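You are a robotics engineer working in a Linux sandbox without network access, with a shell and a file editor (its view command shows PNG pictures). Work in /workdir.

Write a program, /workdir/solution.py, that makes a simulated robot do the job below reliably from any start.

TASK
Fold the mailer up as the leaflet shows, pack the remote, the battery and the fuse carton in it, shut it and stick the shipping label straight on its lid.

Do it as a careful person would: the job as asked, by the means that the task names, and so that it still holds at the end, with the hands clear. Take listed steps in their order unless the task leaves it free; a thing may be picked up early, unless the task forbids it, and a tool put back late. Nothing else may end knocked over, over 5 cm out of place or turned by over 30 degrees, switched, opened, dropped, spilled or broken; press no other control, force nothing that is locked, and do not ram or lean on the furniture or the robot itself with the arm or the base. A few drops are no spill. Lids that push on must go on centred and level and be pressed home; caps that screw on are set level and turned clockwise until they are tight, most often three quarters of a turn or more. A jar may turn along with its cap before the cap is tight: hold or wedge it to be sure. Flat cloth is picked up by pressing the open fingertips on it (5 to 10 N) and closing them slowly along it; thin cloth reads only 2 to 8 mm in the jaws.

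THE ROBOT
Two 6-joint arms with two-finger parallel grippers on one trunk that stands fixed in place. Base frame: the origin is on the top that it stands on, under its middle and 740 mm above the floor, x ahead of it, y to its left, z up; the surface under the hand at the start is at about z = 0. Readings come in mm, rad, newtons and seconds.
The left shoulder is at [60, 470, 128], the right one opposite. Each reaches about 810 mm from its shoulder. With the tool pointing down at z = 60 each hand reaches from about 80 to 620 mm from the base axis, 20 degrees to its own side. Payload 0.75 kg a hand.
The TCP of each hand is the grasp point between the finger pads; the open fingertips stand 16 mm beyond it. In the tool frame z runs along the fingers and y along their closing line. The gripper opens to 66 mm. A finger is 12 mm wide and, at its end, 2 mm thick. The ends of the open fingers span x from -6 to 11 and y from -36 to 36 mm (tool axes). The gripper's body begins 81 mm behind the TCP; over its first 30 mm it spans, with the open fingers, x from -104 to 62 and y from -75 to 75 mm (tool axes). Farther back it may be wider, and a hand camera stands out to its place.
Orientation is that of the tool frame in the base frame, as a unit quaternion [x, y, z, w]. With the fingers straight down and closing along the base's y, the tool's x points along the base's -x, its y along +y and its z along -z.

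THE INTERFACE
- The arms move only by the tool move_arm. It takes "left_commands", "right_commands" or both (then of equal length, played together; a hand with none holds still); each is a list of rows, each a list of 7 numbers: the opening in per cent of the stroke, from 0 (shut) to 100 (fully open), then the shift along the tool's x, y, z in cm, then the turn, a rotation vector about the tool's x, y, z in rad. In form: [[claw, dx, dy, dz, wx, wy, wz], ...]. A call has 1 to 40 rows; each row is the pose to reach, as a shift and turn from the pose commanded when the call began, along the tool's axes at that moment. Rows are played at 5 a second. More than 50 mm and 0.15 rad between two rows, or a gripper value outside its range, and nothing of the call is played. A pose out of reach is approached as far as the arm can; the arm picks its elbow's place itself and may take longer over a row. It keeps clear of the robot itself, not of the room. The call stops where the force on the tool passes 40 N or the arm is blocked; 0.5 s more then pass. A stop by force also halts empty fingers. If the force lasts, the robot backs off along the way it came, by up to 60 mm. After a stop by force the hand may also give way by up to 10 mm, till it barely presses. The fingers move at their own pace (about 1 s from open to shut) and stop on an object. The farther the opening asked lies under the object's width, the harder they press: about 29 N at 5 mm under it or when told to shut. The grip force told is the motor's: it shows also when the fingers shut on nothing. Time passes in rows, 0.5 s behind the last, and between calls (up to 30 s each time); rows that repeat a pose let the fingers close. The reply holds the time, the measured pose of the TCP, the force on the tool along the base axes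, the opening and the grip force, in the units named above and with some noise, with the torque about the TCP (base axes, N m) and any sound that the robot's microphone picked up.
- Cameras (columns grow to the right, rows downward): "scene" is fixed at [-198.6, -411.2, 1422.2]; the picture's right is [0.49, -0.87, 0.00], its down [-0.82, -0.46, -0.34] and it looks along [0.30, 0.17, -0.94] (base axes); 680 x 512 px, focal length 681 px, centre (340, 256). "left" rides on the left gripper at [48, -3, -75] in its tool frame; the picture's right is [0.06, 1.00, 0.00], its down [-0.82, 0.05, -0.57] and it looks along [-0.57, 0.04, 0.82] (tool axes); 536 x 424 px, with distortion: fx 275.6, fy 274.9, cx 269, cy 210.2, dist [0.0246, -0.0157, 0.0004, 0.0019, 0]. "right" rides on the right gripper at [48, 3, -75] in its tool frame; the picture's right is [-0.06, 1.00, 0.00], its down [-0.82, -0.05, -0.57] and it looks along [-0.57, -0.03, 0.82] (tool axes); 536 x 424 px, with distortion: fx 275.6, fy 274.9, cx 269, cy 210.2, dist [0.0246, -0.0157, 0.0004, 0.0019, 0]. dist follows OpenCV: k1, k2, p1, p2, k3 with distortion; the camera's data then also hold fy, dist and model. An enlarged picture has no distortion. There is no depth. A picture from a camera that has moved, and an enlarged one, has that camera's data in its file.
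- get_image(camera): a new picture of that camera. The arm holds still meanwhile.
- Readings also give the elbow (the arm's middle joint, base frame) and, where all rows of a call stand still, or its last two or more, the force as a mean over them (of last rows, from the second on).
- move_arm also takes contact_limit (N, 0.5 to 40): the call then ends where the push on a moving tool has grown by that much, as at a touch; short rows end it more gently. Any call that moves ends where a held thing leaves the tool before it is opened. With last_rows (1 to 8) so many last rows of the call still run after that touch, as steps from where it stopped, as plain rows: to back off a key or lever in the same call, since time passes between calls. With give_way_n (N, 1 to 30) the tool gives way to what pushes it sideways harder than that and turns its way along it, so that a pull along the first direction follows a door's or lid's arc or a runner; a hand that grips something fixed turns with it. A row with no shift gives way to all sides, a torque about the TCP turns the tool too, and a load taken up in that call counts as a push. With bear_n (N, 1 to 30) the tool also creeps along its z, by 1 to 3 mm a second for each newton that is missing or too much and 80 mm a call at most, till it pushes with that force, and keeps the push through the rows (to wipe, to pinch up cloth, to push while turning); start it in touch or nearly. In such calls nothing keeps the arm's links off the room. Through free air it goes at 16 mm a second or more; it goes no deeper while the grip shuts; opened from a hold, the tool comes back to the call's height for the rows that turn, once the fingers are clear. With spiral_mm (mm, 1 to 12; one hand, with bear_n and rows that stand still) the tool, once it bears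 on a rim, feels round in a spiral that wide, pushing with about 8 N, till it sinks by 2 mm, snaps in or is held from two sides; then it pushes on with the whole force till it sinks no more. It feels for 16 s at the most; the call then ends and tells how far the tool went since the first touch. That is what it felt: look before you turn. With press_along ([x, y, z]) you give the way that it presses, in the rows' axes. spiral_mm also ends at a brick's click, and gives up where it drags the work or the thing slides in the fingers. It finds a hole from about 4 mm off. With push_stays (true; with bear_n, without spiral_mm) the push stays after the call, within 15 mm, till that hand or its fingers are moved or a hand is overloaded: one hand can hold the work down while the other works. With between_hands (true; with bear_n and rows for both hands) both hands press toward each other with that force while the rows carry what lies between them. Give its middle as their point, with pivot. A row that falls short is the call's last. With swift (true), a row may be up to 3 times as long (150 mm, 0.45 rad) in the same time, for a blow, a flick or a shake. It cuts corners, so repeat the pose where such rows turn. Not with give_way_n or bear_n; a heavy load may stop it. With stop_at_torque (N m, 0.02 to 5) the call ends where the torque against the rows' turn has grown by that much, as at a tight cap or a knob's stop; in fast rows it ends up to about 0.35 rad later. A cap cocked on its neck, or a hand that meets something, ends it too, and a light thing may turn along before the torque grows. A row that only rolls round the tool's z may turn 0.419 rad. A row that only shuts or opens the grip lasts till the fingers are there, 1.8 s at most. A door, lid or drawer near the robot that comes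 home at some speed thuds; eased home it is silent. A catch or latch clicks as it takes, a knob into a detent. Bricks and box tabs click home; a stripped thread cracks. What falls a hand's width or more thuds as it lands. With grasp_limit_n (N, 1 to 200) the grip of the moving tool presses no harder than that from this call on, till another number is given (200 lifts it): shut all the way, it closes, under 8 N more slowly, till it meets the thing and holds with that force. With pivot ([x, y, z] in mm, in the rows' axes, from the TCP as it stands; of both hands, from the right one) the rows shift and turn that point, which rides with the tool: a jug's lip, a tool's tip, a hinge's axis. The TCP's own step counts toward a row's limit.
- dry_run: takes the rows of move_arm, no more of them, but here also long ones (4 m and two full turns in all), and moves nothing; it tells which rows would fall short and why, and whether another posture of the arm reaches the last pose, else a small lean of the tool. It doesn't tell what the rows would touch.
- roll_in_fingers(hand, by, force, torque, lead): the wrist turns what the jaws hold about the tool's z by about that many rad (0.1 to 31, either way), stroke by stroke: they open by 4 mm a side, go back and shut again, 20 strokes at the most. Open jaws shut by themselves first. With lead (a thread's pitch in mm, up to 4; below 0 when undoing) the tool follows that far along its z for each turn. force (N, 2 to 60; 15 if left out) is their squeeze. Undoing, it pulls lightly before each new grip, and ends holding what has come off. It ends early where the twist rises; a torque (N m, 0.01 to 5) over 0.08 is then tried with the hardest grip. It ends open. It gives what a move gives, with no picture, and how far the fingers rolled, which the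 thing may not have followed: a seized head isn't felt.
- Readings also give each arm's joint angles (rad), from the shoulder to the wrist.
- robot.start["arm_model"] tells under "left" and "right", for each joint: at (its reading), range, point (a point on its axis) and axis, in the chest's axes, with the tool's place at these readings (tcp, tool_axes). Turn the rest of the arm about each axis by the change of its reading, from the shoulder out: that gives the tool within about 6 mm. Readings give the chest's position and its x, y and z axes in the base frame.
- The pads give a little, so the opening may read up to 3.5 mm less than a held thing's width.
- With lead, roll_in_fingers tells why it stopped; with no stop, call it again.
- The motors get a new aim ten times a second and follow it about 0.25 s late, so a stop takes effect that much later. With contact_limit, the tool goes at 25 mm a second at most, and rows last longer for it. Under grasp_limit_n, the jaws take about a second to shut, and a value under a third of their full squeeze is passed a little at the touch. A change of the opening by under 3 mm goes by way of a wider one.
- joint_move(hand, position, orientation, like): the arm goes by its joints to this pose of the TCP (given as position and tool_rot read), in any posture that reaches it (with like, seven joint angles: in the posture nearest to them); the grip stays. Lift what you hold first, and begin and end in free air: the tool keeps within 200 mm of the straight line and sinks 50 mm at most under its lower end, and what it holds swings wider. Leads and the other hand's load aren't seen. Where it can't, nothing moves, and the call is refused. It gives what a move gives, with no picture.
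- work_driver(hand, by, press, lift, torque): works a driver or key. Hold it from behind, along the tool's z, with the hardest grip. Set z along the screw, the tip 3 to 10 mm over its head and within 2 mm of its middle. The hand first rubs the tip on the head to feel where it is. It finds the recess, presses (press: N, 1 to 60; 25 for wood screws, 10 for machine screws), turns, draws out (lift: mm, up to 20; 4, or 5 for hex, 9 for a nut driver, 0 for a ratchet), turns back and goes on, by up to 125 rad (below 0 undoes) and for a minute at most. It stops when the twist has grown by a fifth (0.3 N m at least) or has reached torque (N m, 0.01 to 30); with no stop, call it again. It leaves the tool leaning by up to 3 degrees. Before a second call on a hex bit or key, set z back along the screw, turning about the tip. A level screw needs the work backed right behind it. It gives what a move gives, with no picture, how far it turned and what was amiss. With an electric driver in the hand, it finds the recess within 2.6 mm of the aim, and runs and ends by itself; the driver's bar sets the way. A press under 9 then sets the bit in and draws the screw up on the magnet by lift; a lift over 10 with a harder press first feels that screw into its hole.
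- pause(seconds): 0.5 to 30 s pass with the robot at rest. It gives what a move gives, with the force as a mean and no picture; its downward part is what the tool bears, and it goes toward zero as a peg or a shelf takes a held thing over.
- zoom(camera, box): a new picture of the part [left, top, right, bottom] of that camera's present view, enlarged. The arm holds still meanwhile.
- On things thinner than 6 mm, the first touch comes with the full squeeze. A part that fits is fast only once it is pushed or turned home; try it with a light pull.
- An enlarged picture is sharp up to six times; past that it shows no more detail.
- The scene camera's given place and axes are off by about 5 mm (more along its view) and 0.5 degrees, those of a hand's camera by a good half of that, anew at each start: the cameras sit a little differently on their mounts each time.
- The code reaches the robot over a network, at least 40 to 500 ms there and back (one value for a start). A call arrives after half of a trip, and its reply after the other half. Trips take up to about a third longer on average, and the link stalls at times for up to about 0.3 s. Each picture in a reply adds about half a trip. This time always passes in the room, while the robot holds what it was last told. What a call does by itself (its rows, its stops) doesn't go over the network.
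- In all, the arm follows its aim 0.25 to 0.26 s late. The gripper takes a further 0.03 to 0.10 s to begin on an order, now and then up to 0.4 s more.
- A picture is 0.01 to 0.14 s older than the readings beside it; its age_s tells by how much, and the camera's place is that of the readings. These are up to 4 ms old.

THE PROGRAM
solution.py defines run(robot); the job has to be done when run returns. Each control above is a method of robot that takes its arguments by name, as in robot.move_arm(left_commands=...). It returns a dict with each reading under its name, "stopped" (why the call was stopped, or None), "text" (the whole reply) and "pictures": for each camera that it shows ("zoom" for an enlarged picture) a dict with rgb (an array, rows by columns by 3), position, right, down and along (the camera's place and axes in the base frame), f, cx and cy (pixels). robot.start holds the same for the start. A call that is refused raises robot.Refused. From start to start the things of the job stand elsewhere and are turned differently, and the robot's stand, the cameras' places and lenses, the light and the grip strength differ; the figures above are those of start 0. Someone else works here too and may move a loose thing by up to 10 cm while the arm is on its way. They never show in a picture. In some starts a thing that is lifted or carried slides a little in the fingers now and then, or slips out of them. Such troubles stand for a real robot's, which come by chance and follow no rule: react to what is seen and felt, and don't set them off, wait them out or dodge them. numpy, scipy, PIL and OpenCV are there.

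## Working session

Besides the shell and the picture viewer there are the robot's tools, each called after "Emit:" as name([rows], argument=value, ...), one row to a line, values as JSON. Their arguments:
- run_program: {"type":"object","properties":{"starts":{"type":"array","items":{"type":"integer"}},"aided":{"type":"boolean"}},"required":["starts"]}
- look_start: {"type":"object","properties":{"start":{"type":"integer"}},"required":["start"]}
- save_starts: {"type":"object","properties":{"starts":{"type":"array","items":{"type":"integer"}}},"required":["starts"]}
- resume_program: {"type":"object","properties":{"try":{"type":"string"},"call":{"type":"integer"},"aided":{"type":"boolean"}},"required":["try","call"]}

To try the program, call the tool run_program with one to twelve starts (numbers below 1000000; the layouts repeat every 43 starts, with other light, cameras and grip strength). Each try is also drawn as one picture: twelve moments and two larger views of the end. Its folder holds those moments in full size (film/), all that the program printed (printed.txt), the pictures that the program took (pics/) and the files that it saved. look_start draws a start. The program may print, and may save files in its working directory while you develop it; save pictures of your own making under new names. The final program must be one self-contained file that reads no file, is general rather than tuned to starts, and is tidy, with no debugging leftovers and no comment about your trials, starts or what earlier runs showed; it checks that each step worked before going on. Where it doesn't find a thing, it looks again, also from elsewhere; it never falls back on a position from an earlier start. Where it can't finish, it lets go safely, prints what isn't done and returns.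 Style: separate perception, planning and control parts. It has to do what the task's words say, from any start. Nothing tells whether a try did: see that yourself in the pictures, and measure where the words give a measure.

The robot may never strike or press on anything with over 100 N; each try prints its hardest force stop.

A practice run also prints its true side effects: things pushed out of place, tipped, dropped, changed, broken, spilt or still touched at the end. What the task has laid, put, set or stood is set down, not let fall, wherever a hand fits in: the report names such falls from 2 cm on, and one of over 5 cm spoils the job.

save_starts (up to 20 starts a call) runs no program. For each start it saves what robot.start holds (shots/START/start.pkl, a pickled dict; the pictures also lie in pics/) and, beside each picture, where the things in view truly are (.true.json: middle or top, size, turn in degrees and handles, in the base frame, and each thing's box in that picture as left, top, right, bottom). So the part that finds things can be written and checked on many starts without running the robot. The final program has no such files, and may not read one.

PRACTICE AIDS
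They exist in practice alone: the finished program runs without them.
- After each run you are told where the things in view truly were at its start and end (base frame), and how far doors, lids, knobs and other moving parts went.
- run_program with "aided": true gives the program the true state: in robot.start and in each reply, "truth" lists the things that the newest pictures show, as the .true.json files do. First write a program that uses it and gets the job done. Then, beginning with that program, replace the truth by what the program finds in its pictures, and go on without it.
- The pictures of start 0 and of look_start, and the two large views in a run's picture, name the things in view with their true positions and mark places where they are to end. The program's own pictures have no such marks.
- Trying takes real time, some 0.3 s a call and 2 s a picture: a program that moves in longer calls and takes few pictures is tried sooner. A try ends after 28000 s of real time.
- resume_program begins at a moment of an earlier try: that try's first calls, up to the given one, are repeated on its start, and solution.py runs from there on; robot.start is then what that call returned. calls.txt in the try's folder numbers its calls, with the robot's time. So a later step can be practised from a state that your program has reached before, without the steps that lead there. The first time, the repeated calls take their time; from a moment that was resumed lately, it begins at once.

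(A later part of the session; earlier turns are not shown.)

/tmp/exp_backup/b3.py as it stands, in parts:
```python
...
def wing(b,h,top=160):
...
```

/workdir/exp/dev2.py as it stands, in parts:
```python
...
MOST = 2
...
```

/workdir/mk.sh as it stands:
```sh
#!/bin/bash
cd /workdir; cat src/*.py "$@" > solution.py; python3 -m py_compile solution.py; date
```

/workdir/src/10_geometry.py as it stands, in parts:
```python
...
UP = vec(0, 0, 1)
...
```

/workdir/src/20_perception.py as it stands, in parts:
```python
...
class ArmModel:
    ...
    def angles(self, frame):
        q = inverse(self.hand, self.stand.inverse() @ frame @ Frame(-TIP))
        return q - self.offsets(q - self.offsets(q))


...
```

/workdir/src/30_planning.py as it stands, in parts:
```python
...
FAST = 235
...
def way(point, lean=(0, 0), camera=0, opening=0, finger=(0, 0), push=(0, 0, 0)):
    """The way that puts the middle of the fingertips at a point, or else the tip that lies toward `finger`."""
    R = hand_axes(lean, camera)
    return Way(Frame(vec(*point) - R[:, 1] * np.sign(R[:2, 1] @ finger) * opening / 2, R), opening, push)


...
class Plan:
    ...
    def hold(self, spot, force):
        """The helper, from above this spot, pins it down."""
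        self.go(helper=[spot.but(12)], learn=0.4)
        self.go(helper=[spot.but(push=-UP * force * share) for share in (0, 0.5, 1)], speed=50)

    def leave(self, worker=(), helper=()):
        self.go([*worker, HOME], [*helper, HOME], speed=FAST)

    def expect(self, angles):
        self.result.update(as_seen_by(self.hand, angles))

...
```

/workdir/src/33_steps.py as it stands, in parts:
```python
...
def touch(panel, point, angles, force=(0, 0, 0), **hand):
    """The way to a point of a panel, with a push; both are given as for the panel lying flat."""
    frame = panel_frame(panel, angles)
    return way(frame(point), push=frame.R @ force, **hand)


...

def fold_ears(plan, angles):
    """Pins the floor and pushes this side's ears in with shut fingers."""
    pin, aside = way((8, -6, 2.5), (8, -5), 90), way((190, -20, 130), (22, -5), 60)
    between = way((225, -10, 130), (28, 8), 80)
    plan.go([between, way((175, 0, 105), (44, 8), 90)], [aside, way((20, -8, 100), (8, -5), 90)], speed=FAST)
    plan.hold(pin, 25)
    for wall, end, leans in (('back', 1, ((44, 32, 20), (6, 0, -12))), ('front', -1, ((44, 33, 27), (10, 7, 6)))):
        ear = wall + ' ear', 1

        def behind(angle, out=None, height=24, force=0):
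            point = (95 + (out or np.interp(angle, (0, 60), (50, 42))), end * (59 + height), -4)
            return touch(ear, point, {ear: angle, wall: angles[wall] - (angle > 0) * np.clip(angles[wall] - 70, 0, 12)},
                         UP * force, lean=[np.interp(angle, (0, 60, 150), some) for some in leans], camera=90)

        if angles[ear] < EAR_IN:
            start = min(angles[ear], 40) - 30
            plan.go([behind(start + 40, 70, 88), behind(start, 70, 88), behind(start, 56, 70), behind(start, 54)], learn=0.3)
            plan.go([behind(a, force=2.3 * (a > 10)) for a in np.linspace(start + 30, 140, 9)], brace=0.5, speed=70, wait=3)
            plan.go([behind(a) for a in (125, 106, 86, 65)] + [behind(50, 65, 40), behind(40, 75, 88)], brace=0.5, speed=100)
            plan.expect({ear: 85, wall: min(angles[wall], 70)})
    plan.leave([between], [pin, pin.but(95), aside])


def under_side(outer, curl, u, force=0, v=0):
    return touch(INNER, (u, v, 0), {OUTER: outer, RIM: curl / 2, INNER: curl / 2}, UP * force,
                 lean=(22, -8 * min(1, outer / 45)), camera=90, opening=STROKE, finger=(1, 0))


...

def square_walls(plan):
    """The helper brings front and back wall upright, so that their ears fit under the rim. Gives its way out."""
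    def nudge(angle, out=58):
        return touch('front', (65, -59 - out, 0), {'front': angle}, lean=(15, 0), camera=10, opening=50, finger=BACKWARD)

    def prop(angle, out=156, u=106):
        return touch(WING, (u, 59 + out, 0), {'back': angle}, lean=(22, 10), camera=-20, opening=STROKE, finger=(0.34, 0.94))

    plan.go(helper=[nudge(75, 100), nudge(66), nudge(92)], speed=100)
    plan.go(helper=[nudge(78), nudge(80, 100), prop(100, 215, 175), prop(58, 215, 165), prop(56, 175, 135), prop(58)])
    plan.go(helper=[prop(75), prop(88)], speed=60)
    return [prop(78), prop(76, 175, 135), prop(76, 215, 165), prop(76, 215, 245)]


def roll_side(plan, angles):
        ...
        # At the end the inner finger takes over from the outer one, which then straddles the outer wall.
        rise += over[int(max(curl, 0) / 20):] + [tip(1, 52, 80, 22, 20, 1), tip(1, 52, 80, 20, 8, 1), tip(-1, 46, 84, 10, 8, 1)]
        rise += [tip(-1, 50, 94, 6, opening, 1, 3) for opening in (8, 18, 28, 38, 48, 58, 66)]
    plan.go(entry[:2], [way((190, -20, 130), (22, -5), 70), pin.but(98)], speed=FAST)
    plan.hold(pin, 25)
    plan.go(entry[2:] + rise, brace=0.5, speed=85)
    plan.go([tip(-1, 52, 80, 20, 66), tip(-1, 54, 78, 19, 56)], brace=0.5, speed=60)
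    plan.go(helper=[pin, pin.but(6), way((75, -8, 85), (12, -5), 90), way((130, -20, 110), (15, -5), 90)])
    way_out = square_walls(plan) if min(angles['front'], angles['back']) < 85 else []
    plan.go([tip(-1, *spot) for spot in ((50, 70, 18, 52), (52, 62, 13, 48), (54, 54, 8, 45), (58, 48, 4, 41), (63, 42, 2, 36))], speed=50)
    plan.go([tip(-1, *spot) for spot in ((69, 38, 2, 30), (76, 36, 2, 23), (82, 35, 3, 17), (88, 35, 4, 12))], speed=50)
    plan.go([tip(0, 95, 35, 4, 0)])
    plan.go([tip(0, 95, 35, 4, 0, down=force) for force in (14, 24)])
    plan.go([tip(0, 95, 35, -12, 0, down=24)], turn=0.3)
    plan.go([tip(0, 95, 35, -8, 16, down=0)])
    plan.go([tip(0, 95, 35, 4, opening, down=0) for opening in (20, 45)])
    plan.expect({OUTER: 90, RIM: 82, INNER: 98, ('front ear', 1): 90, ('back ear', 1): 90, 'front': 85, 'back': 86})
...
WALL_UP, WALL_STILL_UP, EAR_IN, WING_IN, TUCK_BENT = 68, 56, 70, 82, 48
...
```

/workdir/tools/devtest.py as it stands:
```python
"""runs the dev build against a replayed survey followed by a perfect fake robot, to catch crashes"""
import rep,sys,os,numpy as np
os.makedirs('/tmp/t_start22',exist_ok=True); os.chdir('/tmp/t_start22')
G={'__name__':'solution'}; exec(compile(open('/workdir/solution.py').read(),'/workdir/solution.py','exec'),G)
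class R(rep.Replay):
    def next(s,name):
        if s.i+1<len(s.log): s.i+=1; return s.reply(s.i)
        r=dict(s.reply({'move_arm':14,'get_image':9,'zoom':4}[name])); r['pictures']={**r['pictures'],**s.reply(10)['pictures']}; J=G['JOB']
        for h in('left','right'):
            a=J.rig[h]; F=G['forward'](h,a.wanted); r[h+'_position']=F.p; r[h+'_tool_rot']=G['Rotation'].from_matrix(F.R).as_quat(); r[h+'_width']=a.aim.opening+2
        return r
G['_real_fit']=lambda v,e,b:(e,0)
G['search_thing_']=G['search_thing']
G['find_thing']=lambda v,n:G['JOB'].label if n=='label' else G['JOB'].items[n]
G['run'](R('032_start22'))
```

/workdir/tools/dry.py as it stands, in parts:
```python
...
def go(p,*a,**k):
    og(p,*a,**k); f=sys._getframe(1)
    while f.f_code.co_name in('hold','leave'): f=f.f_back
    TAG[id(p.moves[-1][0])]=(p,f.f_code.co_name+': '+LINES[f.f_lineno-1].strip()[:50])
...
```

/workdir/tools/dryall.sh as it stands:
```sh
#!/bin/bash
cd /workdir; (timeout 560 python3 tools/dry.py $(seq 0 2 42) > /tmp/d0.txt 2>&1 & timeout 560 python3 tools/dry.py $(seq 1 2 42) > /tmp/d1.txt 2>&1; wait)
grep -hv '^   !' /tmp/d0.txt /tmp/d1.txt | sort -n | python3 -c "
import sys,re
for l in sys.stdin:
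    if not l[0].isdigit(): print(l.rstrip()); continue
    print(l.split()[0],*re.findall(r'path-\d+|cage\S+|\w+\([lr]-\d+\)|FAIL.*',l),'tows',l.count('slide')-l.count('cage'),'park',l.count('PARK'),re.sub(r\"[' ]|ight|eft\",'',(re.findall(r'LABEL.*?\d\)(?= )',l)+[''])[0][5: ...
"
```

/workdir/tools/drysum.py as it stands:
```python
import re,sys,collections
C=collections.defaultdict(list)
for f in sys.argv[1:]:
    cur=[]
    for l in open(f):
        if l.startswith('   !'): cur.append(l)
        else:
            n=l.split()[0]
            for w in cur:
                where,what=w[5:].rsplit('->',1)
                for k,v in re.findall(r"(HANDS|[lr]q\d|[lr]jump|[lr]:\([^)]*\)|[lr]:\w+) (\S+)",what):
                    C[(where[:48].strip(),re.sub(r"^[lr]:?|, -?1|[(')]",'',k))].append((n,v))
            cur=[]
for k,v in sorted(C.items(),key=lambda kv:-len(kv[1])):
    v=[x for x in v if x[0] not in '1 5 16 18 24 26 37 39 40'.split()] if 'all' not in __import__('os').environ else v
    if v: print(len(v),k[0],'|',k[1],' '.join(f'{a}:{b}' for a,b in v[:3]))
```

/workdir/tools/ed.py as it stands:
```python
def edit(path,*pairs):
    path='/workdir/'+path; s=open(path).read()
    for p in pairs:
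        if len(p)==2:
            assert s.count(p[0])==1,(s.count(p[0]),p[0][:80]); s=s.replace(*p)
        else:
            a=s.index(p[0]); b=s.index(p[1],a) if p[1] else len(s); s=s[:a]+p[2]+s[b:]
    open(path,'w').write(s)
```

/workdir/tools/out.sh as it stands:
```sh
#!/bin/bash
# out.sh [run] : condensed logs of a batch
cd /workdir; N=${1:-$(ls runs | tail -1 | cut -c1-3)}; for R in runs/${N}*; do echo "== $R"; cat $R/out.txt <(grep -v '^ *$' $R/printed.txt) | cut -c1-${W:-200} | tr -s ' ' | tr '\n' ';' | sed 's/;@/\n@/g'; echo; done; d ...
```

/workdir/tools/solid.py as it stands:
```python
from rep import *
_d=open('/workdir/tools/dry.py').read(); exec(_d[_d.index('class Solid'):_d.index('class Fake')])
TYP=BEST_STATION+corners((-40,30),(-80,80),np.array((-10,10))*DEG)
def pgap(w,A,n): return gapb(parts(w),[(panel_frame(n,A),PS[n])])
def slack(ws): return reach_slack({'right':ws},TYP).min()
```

```bash
cd /workdir/tools && python3 - <<'E'
from ed import edit
edit('src/33_steps.py',
("def fold_ears","def under_side",'''def fold_ears(plan, angles):
    """Pins the floor, with the hand keeping the lid back, and pushes this side's ears in with shut fingers."""
    pin, aside = way((40, 25, 2.5), (10, 10), 90), way((190, -20, 130), (22, -5), 60)
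    over, low = way((45, -15, 100), (10, -5), 90), way((40, -8, 25), (10, 0), 90)
    between = way((185, -10, 110), (30, 0), 10)
    plan.go([between] * 3, [aside, over, low], speed=FAST)
    plan.hold(pin, 25)
    for wall, end, postures in (('back', 1, ((40, 28), (0, -8), (20, 40))), ('front', -1, ((30, 28), (0, 0), (10, 10)))):
        ear = wall + ' ear', 1

        def behind(angle, out=None, height=24, force=0):
            point = (95 + (out or np.interp(angle, (0, 60), (50, 43))), end * (59 + height), -4)
            *lean, camera = (np.interp(angle, (0, 60), some) for some in postures)
            slope = 64 if wall == 'back' else np.interp(angle, (0, 20, 90, 120), (angles[wall], 82, 80, 68))
            return touch(ear, point, {ear: angle, wall: slope}, UP * force, lean=lean, camera=camera)

        if angles[ear] < EAR_IN:
            start = min(angles[ear], 40) - 28
            plan.go([behind(start + 50, 80, 88), behind(start, 72, 88), behind(start, 58, 70), behind(start, 54)], learn=0.3)
            plan.go([behind(a, force=2.3 * (a > 10)) for a in np.linspace(start + 28, 142, 9)], brace=0.5, speed=70, wait=3)
            plan.go([behind(a) for a in (125, 106, 86, 65)] + [behind(50, 65, 40), behind(40, 75, 88)], brace=0.5, speed=100)
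            plan.expect({ear: 85, wall: min(angles[wall], 70)})
    plan.leave([between] * 4, [pin, low, over, aside])


'''),
("def square_walls(plan):","def square_walls(plan, back):"),
("prop(58, 215, 165), prop(56, 175, 135), prop(58)])\n    plan.go(helper=[prop(75), prop(88)], speed=60)","prop(back - 10, 215, 165),\n                    prop(back - 11, 175, 135), prop(back - 10)])\n    plan.go(helper=[prop(78), prop(88)], speed=60)"),
("square_walls(plan) if","square_walls(plan, angles['back']) if"))
E
python3 dry.py -v 22 | grep -E 'fold_ears|square|^22' | cut -c1-420; cd ..; tools/dryall.sh; python3 tools/drysum.py /tmp/d0.txt /tmp/d1.txt | head -20
```

```text
   ! fold_ears: plan.hold(pin, 25) ->  r:lid -8 r:tuck -7 r:('wing', 1) -6
   ! fold_ears: plan.hold(pin, 25) ->  r:lid -14 r:tuck -9 r:('wing', 1) -8
   ! fold_ears: plan.go([behind(start + 50, 80, 88), behind(start, ->  l:('wing', -1) -3
   ! fold_ears: plan.go([behind(a, force=2.3 * (a > 10)) for a in  ->  l:lid -8 l:('wing', -1) -11 r:lid -14 r:tuck -9 r:('wing', 1) -8
   ! fold_ears: plan.go([behind(a) for a in (125, 106, 86, 65)] +  ->  l:lid -4 l:('wing', -1) -7 r:lid -14 r:tuck -9 r:('wing', 1) -8
   ! fold_ears: plan.go([behind(a, force=2.3 * (a > 10)) for a in  ->  r:lid -14 r:tuck -9 r:('wing', 1) -8
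   ! fold_ears: plan.go([behind(a) for a in (125, 106, 86, 65)] +  ->  r:lid -14 r:tuck -9 r:('wing', 1) -8
   ! fold_ears: plan.leave([between] * 4, [pin, low, over, aside]) ->  r:lid -14 r:tuck -9 r:('wing', 1) -8
   ! fold_ears: plan.hold(pin, 25) ->  l:lid -4 l:('wing', -1) 3
   ! fold_ears: plan.hold(pin, 25) ->  l:lid -9 l:('wing', -1) 3
   ! fold_ears: plan.go([behind(a, force=2.3 * (a > 10)) for a in  ->  r:('wing', 1) 0 l:lid -9
   ! fold_ears: plan.go([behind(a) for a in (125, 106, 86, 65)] +  ->  l:lid -9
   ! fold_ears: plan.go([behind(a, force=2.3 * (a > 10)) for a in  ->  l:lid -9
   ! fold_ears: plan.go([behind(a) for a in (125, 106, 86, 65)] +  ->  l:lid -9
   ! fold_ears: plan.leave([between] * 4, [pin, low, over, aside]) ->  l:lid -9
   ! square_walls: plan.go(helper=[nudge(75, 100), nudge(66), nudge(9 ->  l:front -3
   ! square_walls: plan.go(helper=[prop(78), prop(88)], speed=60) ->  l:('wing', -1) -3
   ! square_walls: plan.go(helper=[nudge(75, 100), nudge(66), nudge(9 ->  r:front -3
   ! square_walls: plan.go(helper=[prop(78), prop(88)], speed=60) ->  r:('wing', 1) -3
22 STATION[300  75 -83][4.1s] path72[0.1s] cage11/11[0.9s] PARK rem[536 316][1.0s] slide raise_fro(r22) raise_bac(l14) fold_ears(l15) fold_ears(r11) break_sid(r11) roll_side(r10) break_sid(l9) roll_side(l4) seat_rims(l75) fold_wing(l10) STATION[300   0 -97][2.4s] path112[0.1s] slide fold_wing(r22) LABEL 4('right', (35, -65, 180), 1)[1.1s] STATION[300   0 -90][3.7s] path164[0.0s] slide crease_li(l23) tuck_in(r39) pres
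Still running in the background as job /tmp/bash_jobs.1000/e51e18f67b30 (pid 7777).
```

```bash
tail -n +22 /tmp/bash_jobs.1000/e51e18f67b30/stdout | cut -c1-3500; tail -n +21 /tmp/bash_jobs.1000/e51e18f67b30/stdout | head -1 | sed -E 's/ park [0-9] [^|]*\|/|/g' | cut -c1-3000
```

```text
6 swing: self.move({hand: ways}, FAST, 0.73, learn | q5 0:-3.01..-1.58 12:-3.02..-0.76 22:-3.07..-1.14
4 go_home: self.rig.move({hand: [HOME.on_side_of(h | tall 28:-4 32:-27 11:-16
3 slide | q2 2:0.20..0.84 2:0.20..1.30 29:0.20..0.84
2 go_home: self.rig.move({hand: [HOME.on_side_of(h | q2 2:0.28..1.30 29:0.25..1.45
1 slide | HANDS 7:5
1 swing: self.move({hand: ways}, FAST, 0.73, learn | bases 13:-5
1 swing: self.move({hand: ways}, FAST, 0.73, learn | inner 12:-2
1 pick_up: rig.move({hand: [grip]}, speed=60) | inner 12:-10
1 pick_up: rig.move({hand: [grip.but(opening=width | inner 12:-8
1 pick_up: rig.move({hand: [grip.but(32, width - 5 | inner 12:-8
0 cage21/31 cage17/17 tows 2| 1 cage29/35 cage15/15 tows 2| 2 cage20/49 cage33/33 tows 2| 3 cage14/14 tows 1| 4 path-15 cage16/16 tows 2| 5 path-43 cage18/30 cage18/18 roll_side(r-5) tows 4| 6 cage15/15 tows 2| 7 cage11/11 tows 3| 8 cage15/15 tows 2| 9 cage12/12 tows 2| 10 cage13/13 tows 1| 11 cage16/16 tows 3| 12 cage15/15 tows 2| 13 path-5 cage15/15 tows 4| 14 path-16 cage13/13 tows 2| 15 cage11/11 tows 2| 16 cage13/13 tows 3| 17 cage12/12 tows 2| 18 cage14/35 path-5 cage19/25 cage14/14 tows 3| 19 cage14/14 tows 2| 20 cage16/16 tows 2| 21 cage11/11 tows 2| 22 cage11/11 tows 2| 23 cage12/12 tows 2| 24 cage11/11 tows 4| 25 cage11/11 tows 2| 26 cage20/28 cage16/16 tows 3| 27 cage16/16 tows 2| 28 path-2 cage14/14 tows 2| 29 cage21/21 tows 2| 30 cage15/15 tows 2| 31 cage17/17 tows 2| 32 path-2 cage15/15 tows 3| 33 cage16/16 tows 2| 34 cage12/12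 tows 2| 35 cage15/15 tows 2| 36 cage12/12 tows 2| 37 path-60 cage20/30 cage17/17 roll_side(r-21) stick_lab(l-1) tows 6| 38 cage11/11 tows 2| 32 raise_front: plan.go([under(6)] + [under(a, min( | HANDS 0:4 2:4 4:4
```

```bash
cd /workdir
./mk.sh exp/dev2.py exp/m.py && cd tools && python3 devtest.py | grep -v '^$' | tail -3; tail -3 /tmp/t_start22/out.txt | cut -c1-200
```

```text
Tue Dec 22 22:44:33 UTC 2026
  #346 14s (300,-0,-90.0) d(0,0,0.0)  ERR(45,13,-0.6) F85 B86 L95 oR90 rR90 iR90 beR90 oL90 rL90 iL90 beL90 feL90 wL91
   rem[-221  251    8] 164 t0 bat[-345   31    8] -37 t0 fus[-231 -124    8] 40 t0 shi[410 -20  75] 18 t0
END 14s real 34s 
```

Emit:
run_program(starts=[56,65,58,39], aided=true)

```text
start 56: the program ran to its end; ended at 302 s after 117 calls; force stops 2, the hardest at 40 N; side effects: none; picture: runs/034_start56/film.png
truly, at the start (base frame, mm): mailer middle [183.0, 47.0, 2.0], turned -107.0 degrees; remote middle [447.0, 332.0, 8.0], turned 2.0 degrees; mailer inside top [187.0, 45.0, 3.0], turned -107.0 degrees; battery middle [196.0, 446.0, 8.0], turned -145.0 degrees; fuse carton middle [332.0, 398.0, 8.0], turned 68.0 degrees; shipping label middle [180.0, -285.0, 75.0], turned -124.0 degrees; label feeder middle [216.0, -309.0, 38.0], turned -124.0 degrees; leaflet middle [626.0, -294.0, 133.0], turned -83.0 degrees; mailer left inner wall middle [246.0, 248.0, 2.0], turned to 0.0 degrees (shut 90.0, open 0.0); mailer left wall top middle [235.0, 212.0, 2.0], turned to 0.0 degrees (shut 90.0, open 0.0); mailer left outer wall middle [223.0, 175.0, 2.0], turned to -0.0 degrees (shut 90.0, open 0.0); mailer left back ear middle [309.0, 135.0, 2.0], turned to 0.0 degrees (shut 90.0, open 0.0); mailer left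 front ear middle [131.0, 190.0, 2.0], turned to -0.0 degrees (shut 90.0, open 0.0); mailer left lid wing middle [396.0, 99.0, 2.0], turned to 0.0 degrees (shut 90.0, open 0.0); mailer right lid wing middle [328.0, -118.0, 2.0], turned to 0.0 degrees (shut 90.0, open 0.0); mailer back wall middle [274.0, 18.0, 2.0], turned to -0.0 degrees (shut 90.0, open 0.0)
truly, at the end (base frame, mm): mailer middle [329.0, 67.0, 2.0], turned -98.0 degrees; remote middle [447.0, 332.0, 8.0], turned 2.0 degrees; mailer inside top [333.0, 66.0, 3.0], turned -98.0 degrees; battery middle [196.0, 446.0, 8.0], turned -145.0 degrees; fuse carton middle [332.0, 398.0, 8.0], turned 68.0 degrees; shipping label middle [180.0, -285.0, 75.0], turned -124.0 degrees; mailer right lid wing middle [423.0, -62.0, 118.0], turned to 0.3 degrees (shut 90.0, open 0.0); mailer left lid wing middle [453.0, 162.0, 120.0], turned to 8.0 degrees (shut 90.0, open 0.0); mailer tuck flap middle [474.0, 45.0, 201.0], turned to 1.3 degrees (shut 90.0, open 0.0); mailer right back ear middle [385.0, -64.0, 32.0], turned to -1.1 degrees (shut 90.0, open 0.0); mailer left front ear middle [286.0, 196.0, 36.0], turned to 3.4 degrees (shut 90.0, open 0.0); mailer left inner wall middle [360.0, 275.0, 2.0], turned to 0.0 degrees (shut 90.0, open 0.0); mailer right inner wall middle [298.0, -142.0, 2.0], turned to 0.4 degrees (shut 90.0, open 0.0); mailer left back ear middle [394.0, 158.0, 44.0], turned to 79.2 degrees (shut 90.0, open 0.0); mailer right wall top middle [303.0, -104.0, 2.0], turned to -0.4 degrees (shut 90.0, open 0.0); mailer left wall top middle [354.0, 238.0, 2.0], turned to 1.0 degrees (shut 90.0, open 0.0)
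truly, parts that move: mailer left inner wall turns from 90 (shut) to 0 (open) degrees: 0 at the start, 0 to 0 on the way, 0 at the end; mailer left wall top turns from 90 (shut) to 0 (open) degrees: 0 at the start, 0 to 1.8 on the way, 1 at the end; mailer left outer wall turns from 90 (shut) to 0 (open) degrees: -0 at the start, -2.1 to 0.4 on the way, 0 at the end; mailer left back ear turns from 90 (shut) to 0 (open) degrees: 0 at the start, -1.2 to 139 on the way, 79.2 at the end; mailer left front ear turns from 90 (shut) to 0 (open) degrees: -0 at the start, -18.8 to 14.4 on the way, 3.4 at the end; mailer left lid wing turns from 90 (shut) to 0 (open) degrees: 0 at the start, 0 to 18.4 on the way, 8 at the end; mailer right lid wing turns from 90 (shut) to 0 (open) degrees: 0 at the start, 0 to 0.4 on the way, 0.3 at the end; mailer back wall turns from 90 (shut) to 0 (open) degrees: -0 at the start, -0 to 79 on the way, 63.8 at the end
Stopped: this kept failing: fold ears left. Not done: folding the mailer, packing the items, shutting the lid, sticking the label on.

start 65: the program ran to its end; ended at 387 s after 154 calls; force stops 5, the hardest at 45 N; side effects: none; picture: runs/034_start65/film.png
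truly, at the start (base frame, mm): mailer middle [288.0, 51.0, 2.0], turned -89.0 degrees; remote middle [536.0, 276.0, 8.0], turned 75.0 degrees; mailer inside top [292.0, 51.0, 3.0], turned -89.0 degrees; battery middle [314.0, 396.0, 8.0], turned -126.0 degrees; fuse carton middle [160.0, 280.0, 8.0], turned -49.0 degrees; shipping label middle [275.0, -359.0, 75.0], turned -71.0 degrees; mailer right back ear middle [384.0, -69.0, 2.0], turned to 0.0 degrees (shut 90.0, open 0.0); mailer right outer wall middle [291.0, -83.0, 2.0], turned to -0.0 degrees (shut 90.0, open 0.0); mailer back wall middle [383.0, 53.0, 2.0], turned to -0.0 degrees (shut 90.0, open 0.0); mailer right wall top middle [292.0, -122.0, 2.0], turned to 0.0 degrees (shut 90.0, open 0.0); mailer right lid wing middle [478.0, -59.0, 2.0], turned to 0.0 degrees (shut 90.0, open 0.0); mailer right inner wall middle [293.0, -160.0, 2.0], turned to 0.0 degrees (shut 90.0, open 0.0); mailer lid middle [476.0, 55.0, 2.0], turned to -0.0 degrees (shut 90.0, open 0.0); mailer right front ear middle [198.0, -72.0, 2.0], turned to -0.0 degrees (shut 90.0, open 0.0); mailer front wall middle [194.0, 49.0, 2.0], turned to 0.0 degrees (shut 90.0, open 0.0); mailer left back ear middle [379.0, 174.0, 2.0], turned to 0.0 degrees (shut 90.0, open 0.0)
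truly, at the end (base frame, mm): mailer middle [327.0, 72.0, 2.0], turned -95.0 degrees; remote middle [535.0, 336.0, 8.0], turned 75.0 degrees; mailer inside top [331.0, 72.0, 3.0], turned -95.0 degrees; battery middle [314.0, 396.0, 8.0], turned -126.0 degrees; fuse carton middle [100.0, 280.0, 8.0], turned -18.0 degrees; shipping label middle [275.0, -359.0, 75.0], turned -71.0 degrees; mailer right lid wing middle [430.0, -51.0, 118.0], turned to 0.4 degrees (shut 90.0, open 0.0); mailer left lid wing middle [445.0, 175.0, 120.0], turned to 11.7 degrees (shut 90.0, open 0.0); mailer left front ear middle [280.0, 198.0, 36.0], turned to 7.5 degrees (shut 90.0, open 0.0); mailer right back ear middle [389.0, -56.0, 32.0], turned to -0.9 degrees (shut 90.0, open 0.0); mailer left inner wall middle [346.0, 282.0, 3.0], turned to 0.8 degrees (shut 90.0, open 0.0); mailer left back ear middle [385.0, 167.0, 43.0], turned to 78.2 degrees (shut 90.0, open 0.0); mailer tuck flap middle [482.0, 58.0, 196.0], turned to -7.7 degrees (shut 90.0, open 0.0); mailer right inner wall middle [308.0, -138.0, 2.0], turned to 0.2 degrees (shut 90.0, open 0.0); mailer left wall top middle [342.0, 244.0, 2.0], turned to 0.8 degrees (shut 90.0, open 0.0); mailer right front ear middle [247.0, -41.0, 35.0], turned to -18.9 degrees (shut 90.0, open 0.0)
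truly, parts that move: mailer right back ear turns from 90 (shut) to 0 (open) degrees: 0 at the start, -11.3 to 0.3 on the way, -0.9 at the end; mailer right outer wall turns from 90 (shut) to 0 (open) degrees: -0 at the start, -1.3 to 2.1 on the way, 0.7 at the end; mailer back wall turns from 90 (shut) to 0 (open) degrees: -0 at the start, -0 to 79.6 on the way, 64.9 at the end; mailer right wall top turns from 90 (shut) to 0 (open) degrees: 0 at the start, -0.3 to 0.4 on the way, -0.3 at the end; mailer right lid wing turns from 90 (shut) to 0 (open) degrees: 0 at the start, 0 to 0.4 on the way, 0.4 at the end; mailer right inner wall turns from 90 (shut) to 0 (open) degrees: 0 at the start, 0 to 0.5 on the way, 0.2 at the end; mailer lid turns from 90 (shut) to 0 (open) degrees: -0 at the start, -1.4 to 12.6 on the way, -1.4 at the end; mailer right front ear turns from 90 (shut) to 0 (open) degrees: -0 at the start, -39.6 to -0 on the way, -18.9 at the end
Stopped: this kept failing: fold ears left. Not done: folding the mailer, packing the items, shutting the lid, sticking the label on.

start 58: the program ran to its end; ended at 283 s after 122 calls; force stops 8, the hardest at 40 N; side effects: none; picture: runs/034_start58/film.png
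truly, at the start (base frame, mm): mailer middle [369.0, -40.0, 2.0], turned -81.0 degrees; remote middle [439.0, 199.0, 8.0], turned 2.0 degrees; mailer inside top [373.0, -40.0, 3.0], turned -81.0 degrees; battery middle [110.0, 222.0, 8.0], turned 39.0 degrees; fuse carton middle [381.0, 391.0, 8.0], turned -3.0 degrees; shipping label middle [271.0, -412.0, 75.0], turned -84.0 degrees; mailer front wall middle [276.0, -55.0, 2.0], turned to 0.0 degrees (shut 90.0, open 0.0); mailer right outer wall middle [391.0, -172.0, 2.0], turned to -0.0 degrees (shut 90.0, open 0.0); mailer right front ear middle [297.0, -175.0, 2.0], turned to -0.0 degrees (shut 90.0, open 0.0); mailer back wall middle [462.0, -25.0, 2.0], turned to -0.0 degrees (shut 90.0, open 0.0); mailer right wall top middle [397.0, -211.0, 2.0], turned to 0.0 degrees (shut 90.0, open 0.0); mailer right back ear middle [480.0, -145.0, 2.0], turned to 0.0 degrees (shut 90.0, open 0.0); mailer left inner wall middle [335.0, 168.0, 2.0], turned to 0.0 degrees (shut 90.0, open 0.0); mailer left outer wall middle [347.0, 92.0, 2.0], turned to -0.0 degrees (shut 90.0, open 0.0); mailer left front ear middle [257.0, 64.0, 2.0], turned to -0.0 degrees (shut 90.0, open 0.0); mailer left wall top middle [341.0, 130.0, 2.0], turned to 0.0 degrees (shut 90.0, open 0.0)
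truly, at the end (base frame, mm): mailer middle [369.0, -40.0, 2.0], turned -81.0 degrees; remote middle [565.0, 287.0, 8.0], turned 29.0 degrees; mailer inside top [373.0, -40.0, 3.0], turned -81.0 degrees; battery middle [110.0, 222.0, 8.0], turned 39.0 degrees; fuse carton middle [381.0, 391.0, 8.0], turned -3.0 degrees; shipping label middle [271.0, -412.0, 75.0], turned -84.0 degrees; mailer right inner wall middle [403.0, -249.0, 2.0], turned to 0.0 degrees (shut 90.0, open 0.0); mailer right wall top middle [397.0, -211.0, 2.0], turned to 0.0 degrees (shut 90.0, open 0.0); mailer left inner wall middle [335.0, 168.0, 2.0], turned to 0.0 degrees (shut 90.0, open 0.0); mailer left wall top middle [341.0, 130.0, 2.0], turned to 0.0 degrees (shut 90.0, open 0.0); mailer right outer wall middle [391.0, -172.0, 2.0], turned to -0.0 degrees (shut 90.0, open 0.0); label feeder middle [314.0, -408.0, 38.0], turned -84.0 degrees; mailer left outer wall middle [347.0, 92.0, 2.0], turned to -0.0 degrees (shut 90.0, open 0.0); mailer right back ear middle [480.0, -145.0, 2.0], turned to 0.0 degrees (shut 90.0, open 0.0); mailer left back ear middle [441.0, 95.0, 2.0], turned to 0.0 degrees (shut 90.0, open 0.0); mailer right front ear middle [297.0, -175.0, 2.0], turned to -0.0 degrees (shut 90.0, open 0.0)
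truly, parts that move: mailer front wall turns from 90 (shut) to 0 (open) degrees: 0 at the start, 0 to 0 on the way, 0 at the end; mailer right outer wall turns from 90 (shut) to 0 (open) degrees: -0 at the start, -0 to -0 on the way, -0 at the end; mailer right front ear turns from 90 (shut) to 0 (open) degrees: -0 at the start, -0 to -0 on the way, -0 at the end; mailer back wall turns from 90 (shut) to 0 (open) degrees: -0 at the start, -0 to -0 on the way, -0 at the end; mailer right wall top turns from 90 (shut) to 0 (open) degrees: 0 at the start, 0 to 0 on the way, 0 at the end; mailer right back ear turns from 90 (shut) to 0 (open) degrees: 0 at the start, 0 to 0 on the way, 0 at the end; mailer left inner wall turns from 90 (shut) to 0 (open) degrees: 0 at the start, 0 to 0 on the way, 0 at the end; mailer left outer wall turns from 90 (shut) to 0 (open) degrees: -0 at the start, -0 to -0 on the way, -0 at the end
Stopped: this kept failing: slide the mailer. Not done: placing the mailer, folding the mailer, packing the items, shutting the lid, sticking the label on.

start 39: the program ran to its end; ended at 318 s after 153 calls; force stops 2, the hardest at 40 N; side effects: none; picture: runs/034_start39/film.png
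truly, at the start (base frame, mm): mailer middle [392.0, 59.0, 2.0], turned 98.0 degrees; remote middle [113.0, 279.0, 8.0], turned 117.0 degrees; mailer inside top [388.0, 58.0, 3.0], turned 98.0 degrees; battery middle [229.0, 303.0, 8.0], turned 84.0 degrees; fuse carton middle [230.0, 546.0, 8.0], turned 87.0 degrees; shipping label middle [122.0, -225.0, 75.0], turned -78.0 degrees; leaflet middle [539.0, -398.0, 133.0], turned -75.0 degrees; mailer right inner wall middle [362.0, 268.0, 2.0], turned to 0.0 degrees (shut 90.0, open 0.0); mailer right wall top middle [367.0, 230.0, 2.0], turned to 0.0 degrees (shut 90.0, open 0.0); mailer right outer wall middle [373.0, 191.0, 2.0], turned to -0.0 degrees (shut 90.0, open 0.0); mailer right back ear middle [282.0, 166.0, 2.0], turned to 0.0 degrees (shut 90.0, open 0.0); mailer right front ear middle [467.0, 192.0, 2.0], turned to -0.0 degrees (shut 90.0, open 0.0); mailer left inner wall middle [422.0, -150.0, 2.0], turned to 0.0 degrees (shut 90.0, open 0.0); label feeder middle [165.0, -216.0, 38.0], turned -78.0 degrees; mailer right lid wing middle [190.0, 144.0, 2.0], turned to 0.0 degrees (shut 90.0, open 0.0); mailer left wall top middle [416.0, -112.0, 2.0], turned to 0.0 degrees (shut 90.0, open 0.0)
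truly, at the end (base frame, mm): mailer middle [262.0, 14.0, 2.0], turned 25.0 degrees; remote middle [35.0, 256.0, 8.0], turned 147.0 degrees; mailer inside top [260.0, 18.0, 3.0], turned 25.0 degrees; battery middle [251.0, 421.0, 8.0], turned 84.0 degrees; fuse carton middle [230.0, 546.0, 8.0], turned 87.0 degrees; shipping label middle [75.0, -267.0, 75.0], turned -38.0 degrees; label feeder middle [101.0, -233.0, 38.0], turned -38.0 degrees; mailer left front ear middle [191.0, -122.0, 2.0], turned to 0.0 degrees (shut 90.0, open 0.0); mailer front wall middle [301.0, -71.0, 2.0], turned to -0.0 degrees (shut 90.0, open 0.0); mailer left outer wall middle [140.0, -42.0, 2.0], turned to 0.0 degrees (shut 90.0, open 0.0); mailer left wall top middle [105.0, -59.0, 2.0], turned to -0.0 degrees (shut 90.0, open 0.0); mailer right front ear middle [411.0, -19.0, 2.0], turned to 0.4 degrees (shut 90.0, open 0.0); mailer left inner wall middle [70.0, -75.0, 2.0], turned to -0.0 degrees (shut 90.0, open 0.0); leaflet middle [539.0, -398.0, 133.0], turned -75.0 degrees; mailer right outer wall middle [383.0, 71.0, 2.0], turned to -0.0 degrees (shut 90.0, open 0.0); mailer left back ear middle [112.0, 47.0, 2.0], turned to 0.3 degrees (shut 90.0, open 0.0)
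truly, parts that move: mailer right inner wall turns from 90 (shut) to 0 (open) degrees: 0 at the start, -0.1 to 0 on the way, -0.1 at the end; mailer right wall top turns from 90 (shut) to 0 (open) degrees: 0 at the start, 0 to 0.3 on the way, 0.2 at the end; mailer right outer wall turns from 90 (shut) to 0 (open) degrees: -0 at the start, -0 to -0 on the way, -0 at the end; mailer right back ear turns from 90 (shut) to 0 (open) degrees: 0 at the start, 0 to 0.4 on the way, 0 at the end; mailer right front ear turns from 90 (shut) to 0 (open) degrees: -0 at the start, -0 to 0.4 on the way, 0.4 at the end; mailer left inner wall turns from 90 (shut) to 0 (open) degrees: 0 at the start, 0 to 0 on the way, -0 at the end; mailer right lid wing turns from 90 (shut) to 0 (open) degrees: 0 at the start, 0 to 0.2 on the way, 0.2 at the end; mailer left wall top turns from 90 (shut) to 0 (open) degrees: 0 at the start, 0 to 0.1 on the way, -0 at the end
Stopped: this kept failing: pick up remote. Not done: placing the mailer, folding the mailer, packing the items, shutting the lid, sticking the label on.
```

```bash
cd /workdir && W=130 tools/out.sh | cut -c1-1500; for s in 56 65 58 39; do grep -A1 '>>' runs/034_start$s/moves.txt | grep '^#' | head -3 | cut -c1-200; done
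```

```text
== runs/034_start39
calib 10 / 10 (394,61,98.5) gauge (2,-2,0.4);survey rem err(-4,-1,2.6) bat err(-1,1,0.6) fus err(-7,0,-27.4) lab err(0,3,-7.4)
@17 set_up; slide to [285. 75. -83.]; #21 saw remote err(-2,-3,0.1); #23 saw remote err(-1,-4,0.6); park remote (38,260,-32.1); #35 saw battery err(0,-0,0.0); #37 saw battery err(0,1,-0.7); park battery (249,425,83.6); >> 49 ['stopped in row 8 (right hand): the force on the tool passed its limit at 40 N (the readings are from after the stop); t; #53 100s (393,59,98.7) d(15,2,28.4) ; #61 125s (395,37,72.8) d(-2,-6,1.9) ; #69 152s (396,29,65.5) d(-1,-5,1.3) ; >> 73 ['stopped in row 6 (left hand): the force on the tool passed its limit at 40 N (the readings are from after the stop); th; #77 178s (386,19,48.6) d(49,-1,54.6) ; >> 78 ['right hand out of reach, approached as far as the arm can: row 10 (row 10: the arm is stretched; short by 18.0 mm and 0; #85 208s (379,17,43.0) d(41,7,49.6) rL0; #88 212s (379,17,43.0) d(0,-0,0.0) beL3; #96 237s (376,19,42.8) d(41,10,50.2) ; #99 241s (377,19,42.8) d(0,-0,0.0) ; #107 268s (264,16,25.4) d(-68,-9,32.9) beL-0; #110 273s (264,16,25.4) d(-0,-0,0.1) ; >> 111 ['left hand out of reach, approached as far as the arm can: row 4 (row 4: joint 6 at its end (1 is at the shoulder); sho; >> 112 ['left hand out of reach, approached as far as the arm can: row 1 (row 1: joint 6 at its end (1 is at the shoulder); sho; #113 saw remote NONE; >> 115 ['left hand out of reach, approached as far as the arm can: row 7 (row 7: joint 5 at its end (1 is at the shoulder); sho; >> 119 ['left hand out of reach, approached as far as the arm can: row 1 (row 1: joint 6 
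== runs/034_start56
calib 10 / 10 (178,52,-107.4) gauge (-3,-7,0.0);survey rem err(-1,3,3.0) bat err(-80,119,35.0) fus err(0,2,-8.0) lab err(-1,2,-1.0)
@17 set_up; slide to [300. 75. -83.]; >> 21 ['stopped in row 8 (left hand): the force on the tool passed its limit at 40 N (the readings are from after the stop); th; #25 51s (177,52,-107.4) d(8,-125,-24.4) L-3 feL3; #28 57s (176,53,-107.5) d(-0,-1,-0.1) ; >> 31 ['stopped in row 8 (left hand): the force on the tool passed its limit at 40 N (the readings are from after the stop); th; #35 80s (177,52,-107.4) d(8,-125,-24.4) ; #38 86s (176,53,-107.5) d(-0,-1,-0.2) ; #46 112s (301,75,-83.5) d(1,1,-0.5) feR2 wR2 feL3;calib 8 / 8 (302,73,-83.4) gauge (-5,-5,-0.0)
@58 raise_front; by right slack 24; #72 165s (304,73,-83.7) d(1,2,-0.3) F85 feR-5 feL-6
@72 raise_back; by left slack 12; #92 219s (305,73,-82.9) d(0,1,0.8) B79 L5 wL8
@92 fold_ears; by left slack 22; #106 263s (313,72,-90.7) d(2,8,-7.8) F84 B65 L2 iL0 beL78 feL2
@106 fold_ears; by left slack 33; #116 295s (323,71,-98.4) d(1,10,-7.7) F84 feL3
@116 fold_ears; by left slack 40;END 302s real 550s F84 B64 L3 feR-7 beL79 feL3 wL8;Stopped: this kept failing: fold ears left. Not done: folding the mailer, packing the items, shutting the lid, sticking the label ;
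== runs/034_start58
calib 10 / 10 (365,-43,-81.2) gauge (2,-5,-0.4);survey rem err(-0,0,-1.6) bat err(317,-40,-38.6) fus err(0,-0,3.4) lab err(-2,0,-0.6)
@17 set_up; slide to [300. 30. -83.]; #20 saw remote err(0,2,-0.4); #22 saw remote err(0,3,0.1); #29 saw remote err(-2,2,-0.4); #31 saw remote err(0,-3,-0.9); park remote (565,280,-151.3); >> 44 ['stopped in row 8 (left hand): the force on the tool passed its limit at 40 N (the readings are from after the stop); th; #48 96s (365,-43,-81.1) d(80,56,1.9) ; #51 101s (365,-43,-81.1) d(-0,0,-0.0) ; >> 54 ['stopped in row 8 (left hand): the force on the tool passed its limit at 40 N (the readings are from after the stop); th; #58 121s (365,-43,-81.1) d(80,56,1.9) ; #61 126s (365,-43,-81.1) d(-0,-0,-0.1) ; >> 64 ['stopped in row 8 (left hand): the force on the tool passed its limit at 40 N (the readings are from after the stop); th; #68 147s (365,-42,-81.1) d(80,55,1.9) ; #71 151s (365,-43,-81.1) d(0,0,-0.0) ; >> 74 ['stopped in row 8 (left hand): the force on the tool passed its limit at 40 N (the readings are from after the stop); th; #78 171s (365,-42,-81.1) d(80,56,1.9) ; #81 176s (365,-43,-81.1) d(0,-0,-0.0) ; >> 84 ['stopped in row 8 (left hand): the force on the tool passed its limit at 40 N (the readings are from after the stop); th; #88 197s (365,-42,-81.1) d(80,56,1.9) ; #91 201s (365,-43,-81.1) d(0,0,-0.0) ; >> 94 ['stopped in row 8 (left hand): the force on the tool passed its limit at 40 N (the readings are from after the stop); th; #98 222s (365,-42,-81.1) d(80,55,1.9) ; #101 227s (365,-43,-81.1) d(0,0,0.0) ; >> 104 ['stopped in row 8 (left hand): the force on the tool
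== runs/034_start65
calib 10 / 10 (285,46,-89.7) gauge (5,-3,-0.8);survey rem err(-8,2,5.8) bat err(1,2,1.8) fus err(0,-0,-5.2) lab err(-1,-2,-3.2)
@17 set_up; slide to [285. 90. -83.]; #21 saw remote err(-0,1,-0.2); #23 saw remote err(0,2,-0.6); park remote (534,328,73.6); #34 saw fuse carton err(-0,-0,-0.0); #36 saw fuse carton err(-1,-0,0.8); park fuse carton (99,277,-18.9); >> 48 ['stopped in row 8 (left hand): the force on the tool passed its limit at 45 N (the readings are from after the stop); th; #52 108s (285,46,-89.6) d(44,-5,-6.6) ; >> 55 ['stopped in row 8 (left hand): the force on the tool passed its limit at 45 N (the readings are from after the stop); th; #59 130s (285,46,-89.6) d(44,-5,-6.6) ; >> 62 ['stopped in row 8 (left hand): the force on the tool passed its limit at 45 N (the readings are from after the stop); th; #66 151s (285,46,-89.6) d(44,-5,-6.6) ; >> 69 ['stopped in row 8 (left hand): the force on the tool passed its limit at 40 N (the readings are from after the stop); th; #73 173s (285,46,-89.6) d(44,-5,-6.6) ; #81 197s (284,87,-84.4) d(3,-2,-1.4) ;calib 8 / 8 (283,86,-84.4) gauge (5,-4,-0.7)
@93 raise_front; by right slack 7; #107 248s (285,87,-84.7) d(-1,2,-0.3) F88 T3 feR-19 feL-19
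@107 raise_back; by left slack 34; #127 301s (285,87,-83.8) d(-0,-0,0.8) F84 B80 L2 T-8 wL11
@127 fold_ears; by left slack 17; >> 136 ['stopped in row 18 (right hand): the force on the tool passed its limit at 43 N (the readings are from after the stop);; #140 343s (317,70,-91.3) d(21,30,-7.4) F88 B66 L-2 beL78 feL3; #143 350s (317,70,-91.4) d(-0,0,-0.1) F88 B66 L-2 beL79 feL4
@143 fold_ears; by left slack 33; #153 380s (323,66,-95.9) d(4,6,-4.5) F87 feL8
@153 fold_ears; by left slack 40;END 387s real 672s F87 B65 T-8 feR-19 beL78 feL8 wL12;Stopped: this kept failing: fold ears left. Not done: folding the mailer, packing the items, shutting the lid, sticking the label ;
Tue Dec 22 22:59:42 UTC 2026
#21 41s slide l[-176 -80 0] e[0. 0. 0.] F[0 2 -1] w0 r[171 82 -2] e[0. 0. 0.] F[-8 -3 1] w0 | [183, 47, 2] -107 t0 
#31 70s slide l[-175 -82 -1] e[0. 0. 0.] F[0 1 2] w0 r[171 77 -2] e[0. 0. 0.] F[-8 -4 3] w0 | [183, 47, 2] -107 t0 
#48 99s slide l[-172 -78 0] e[0. 0. 0.] F[3 3 3] w0 r[168 78 -1] e[0. 0. 0.] F[-4 1 7] w0 | [288, 51, 2] -89 t0 
#55 121s slide l[-174 -81 0] e[0. 0. 0.] F[3 1 0] w0 r[174 82 -1] e[0. 0. 0.] F[0 0 0] w0 | [288, 51, 2] -89 t0 
#62 142s slide l[-175 -82 0] e[0. 0. 0.] F[-5 -5 11] w2 r[171 79 -1] e[0. 0. 0.] F[-1 -2 9] w0 | [288, 51, 2] -89 t0 
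#44 87s slide l[-166 -76 1] e[0. 0. 0.] F[3 2 0] w0 r[170 75 2] e[0. 0. 0.] F[2 -5 0] w0 | [369, -40, 2] -81 t0 
#54 112s slide l[-169 -79 1] e[0. 0. 0.] F[2 2 -1] w0 r[170 79 3] e[0. 0. 0.] F[3 -6 0] w0 | [369, -40, 2] -81 t0 
#64 138s slide l[-170 -78 1] e[0. 0. 0.] F[3 2 0] w0 r[172 81 4] e[0. 0. 0.] F[2 -4 -1] w0 | [369, -40, 2] -81 t0 
#49 90s slide l[160 -69 0] e[0. 0. 0.] F[-1 2 -2] w0 r[-161 71 1] e[0. 0. 0.] F[3 -2 0] w0 | [391, 57, 2] 98 t0 
#73 169s slide l[161 25 0] e[0. 0. 0.] F[-2 -5 5] w0 r[-43 -116 10] e[0. 0. 0.] F[-8 3 0] w0 | [384, 17, 2] 48 t0 
#78 192s slide l[179 105 190] e[4.5 22.8 60.3] F[0 -1 2] w0 r[-6 -143 144] e[-6. 3.4 14.3] F[-4 1 -1] w0 | [384, 17, 2] 48 t0 
```

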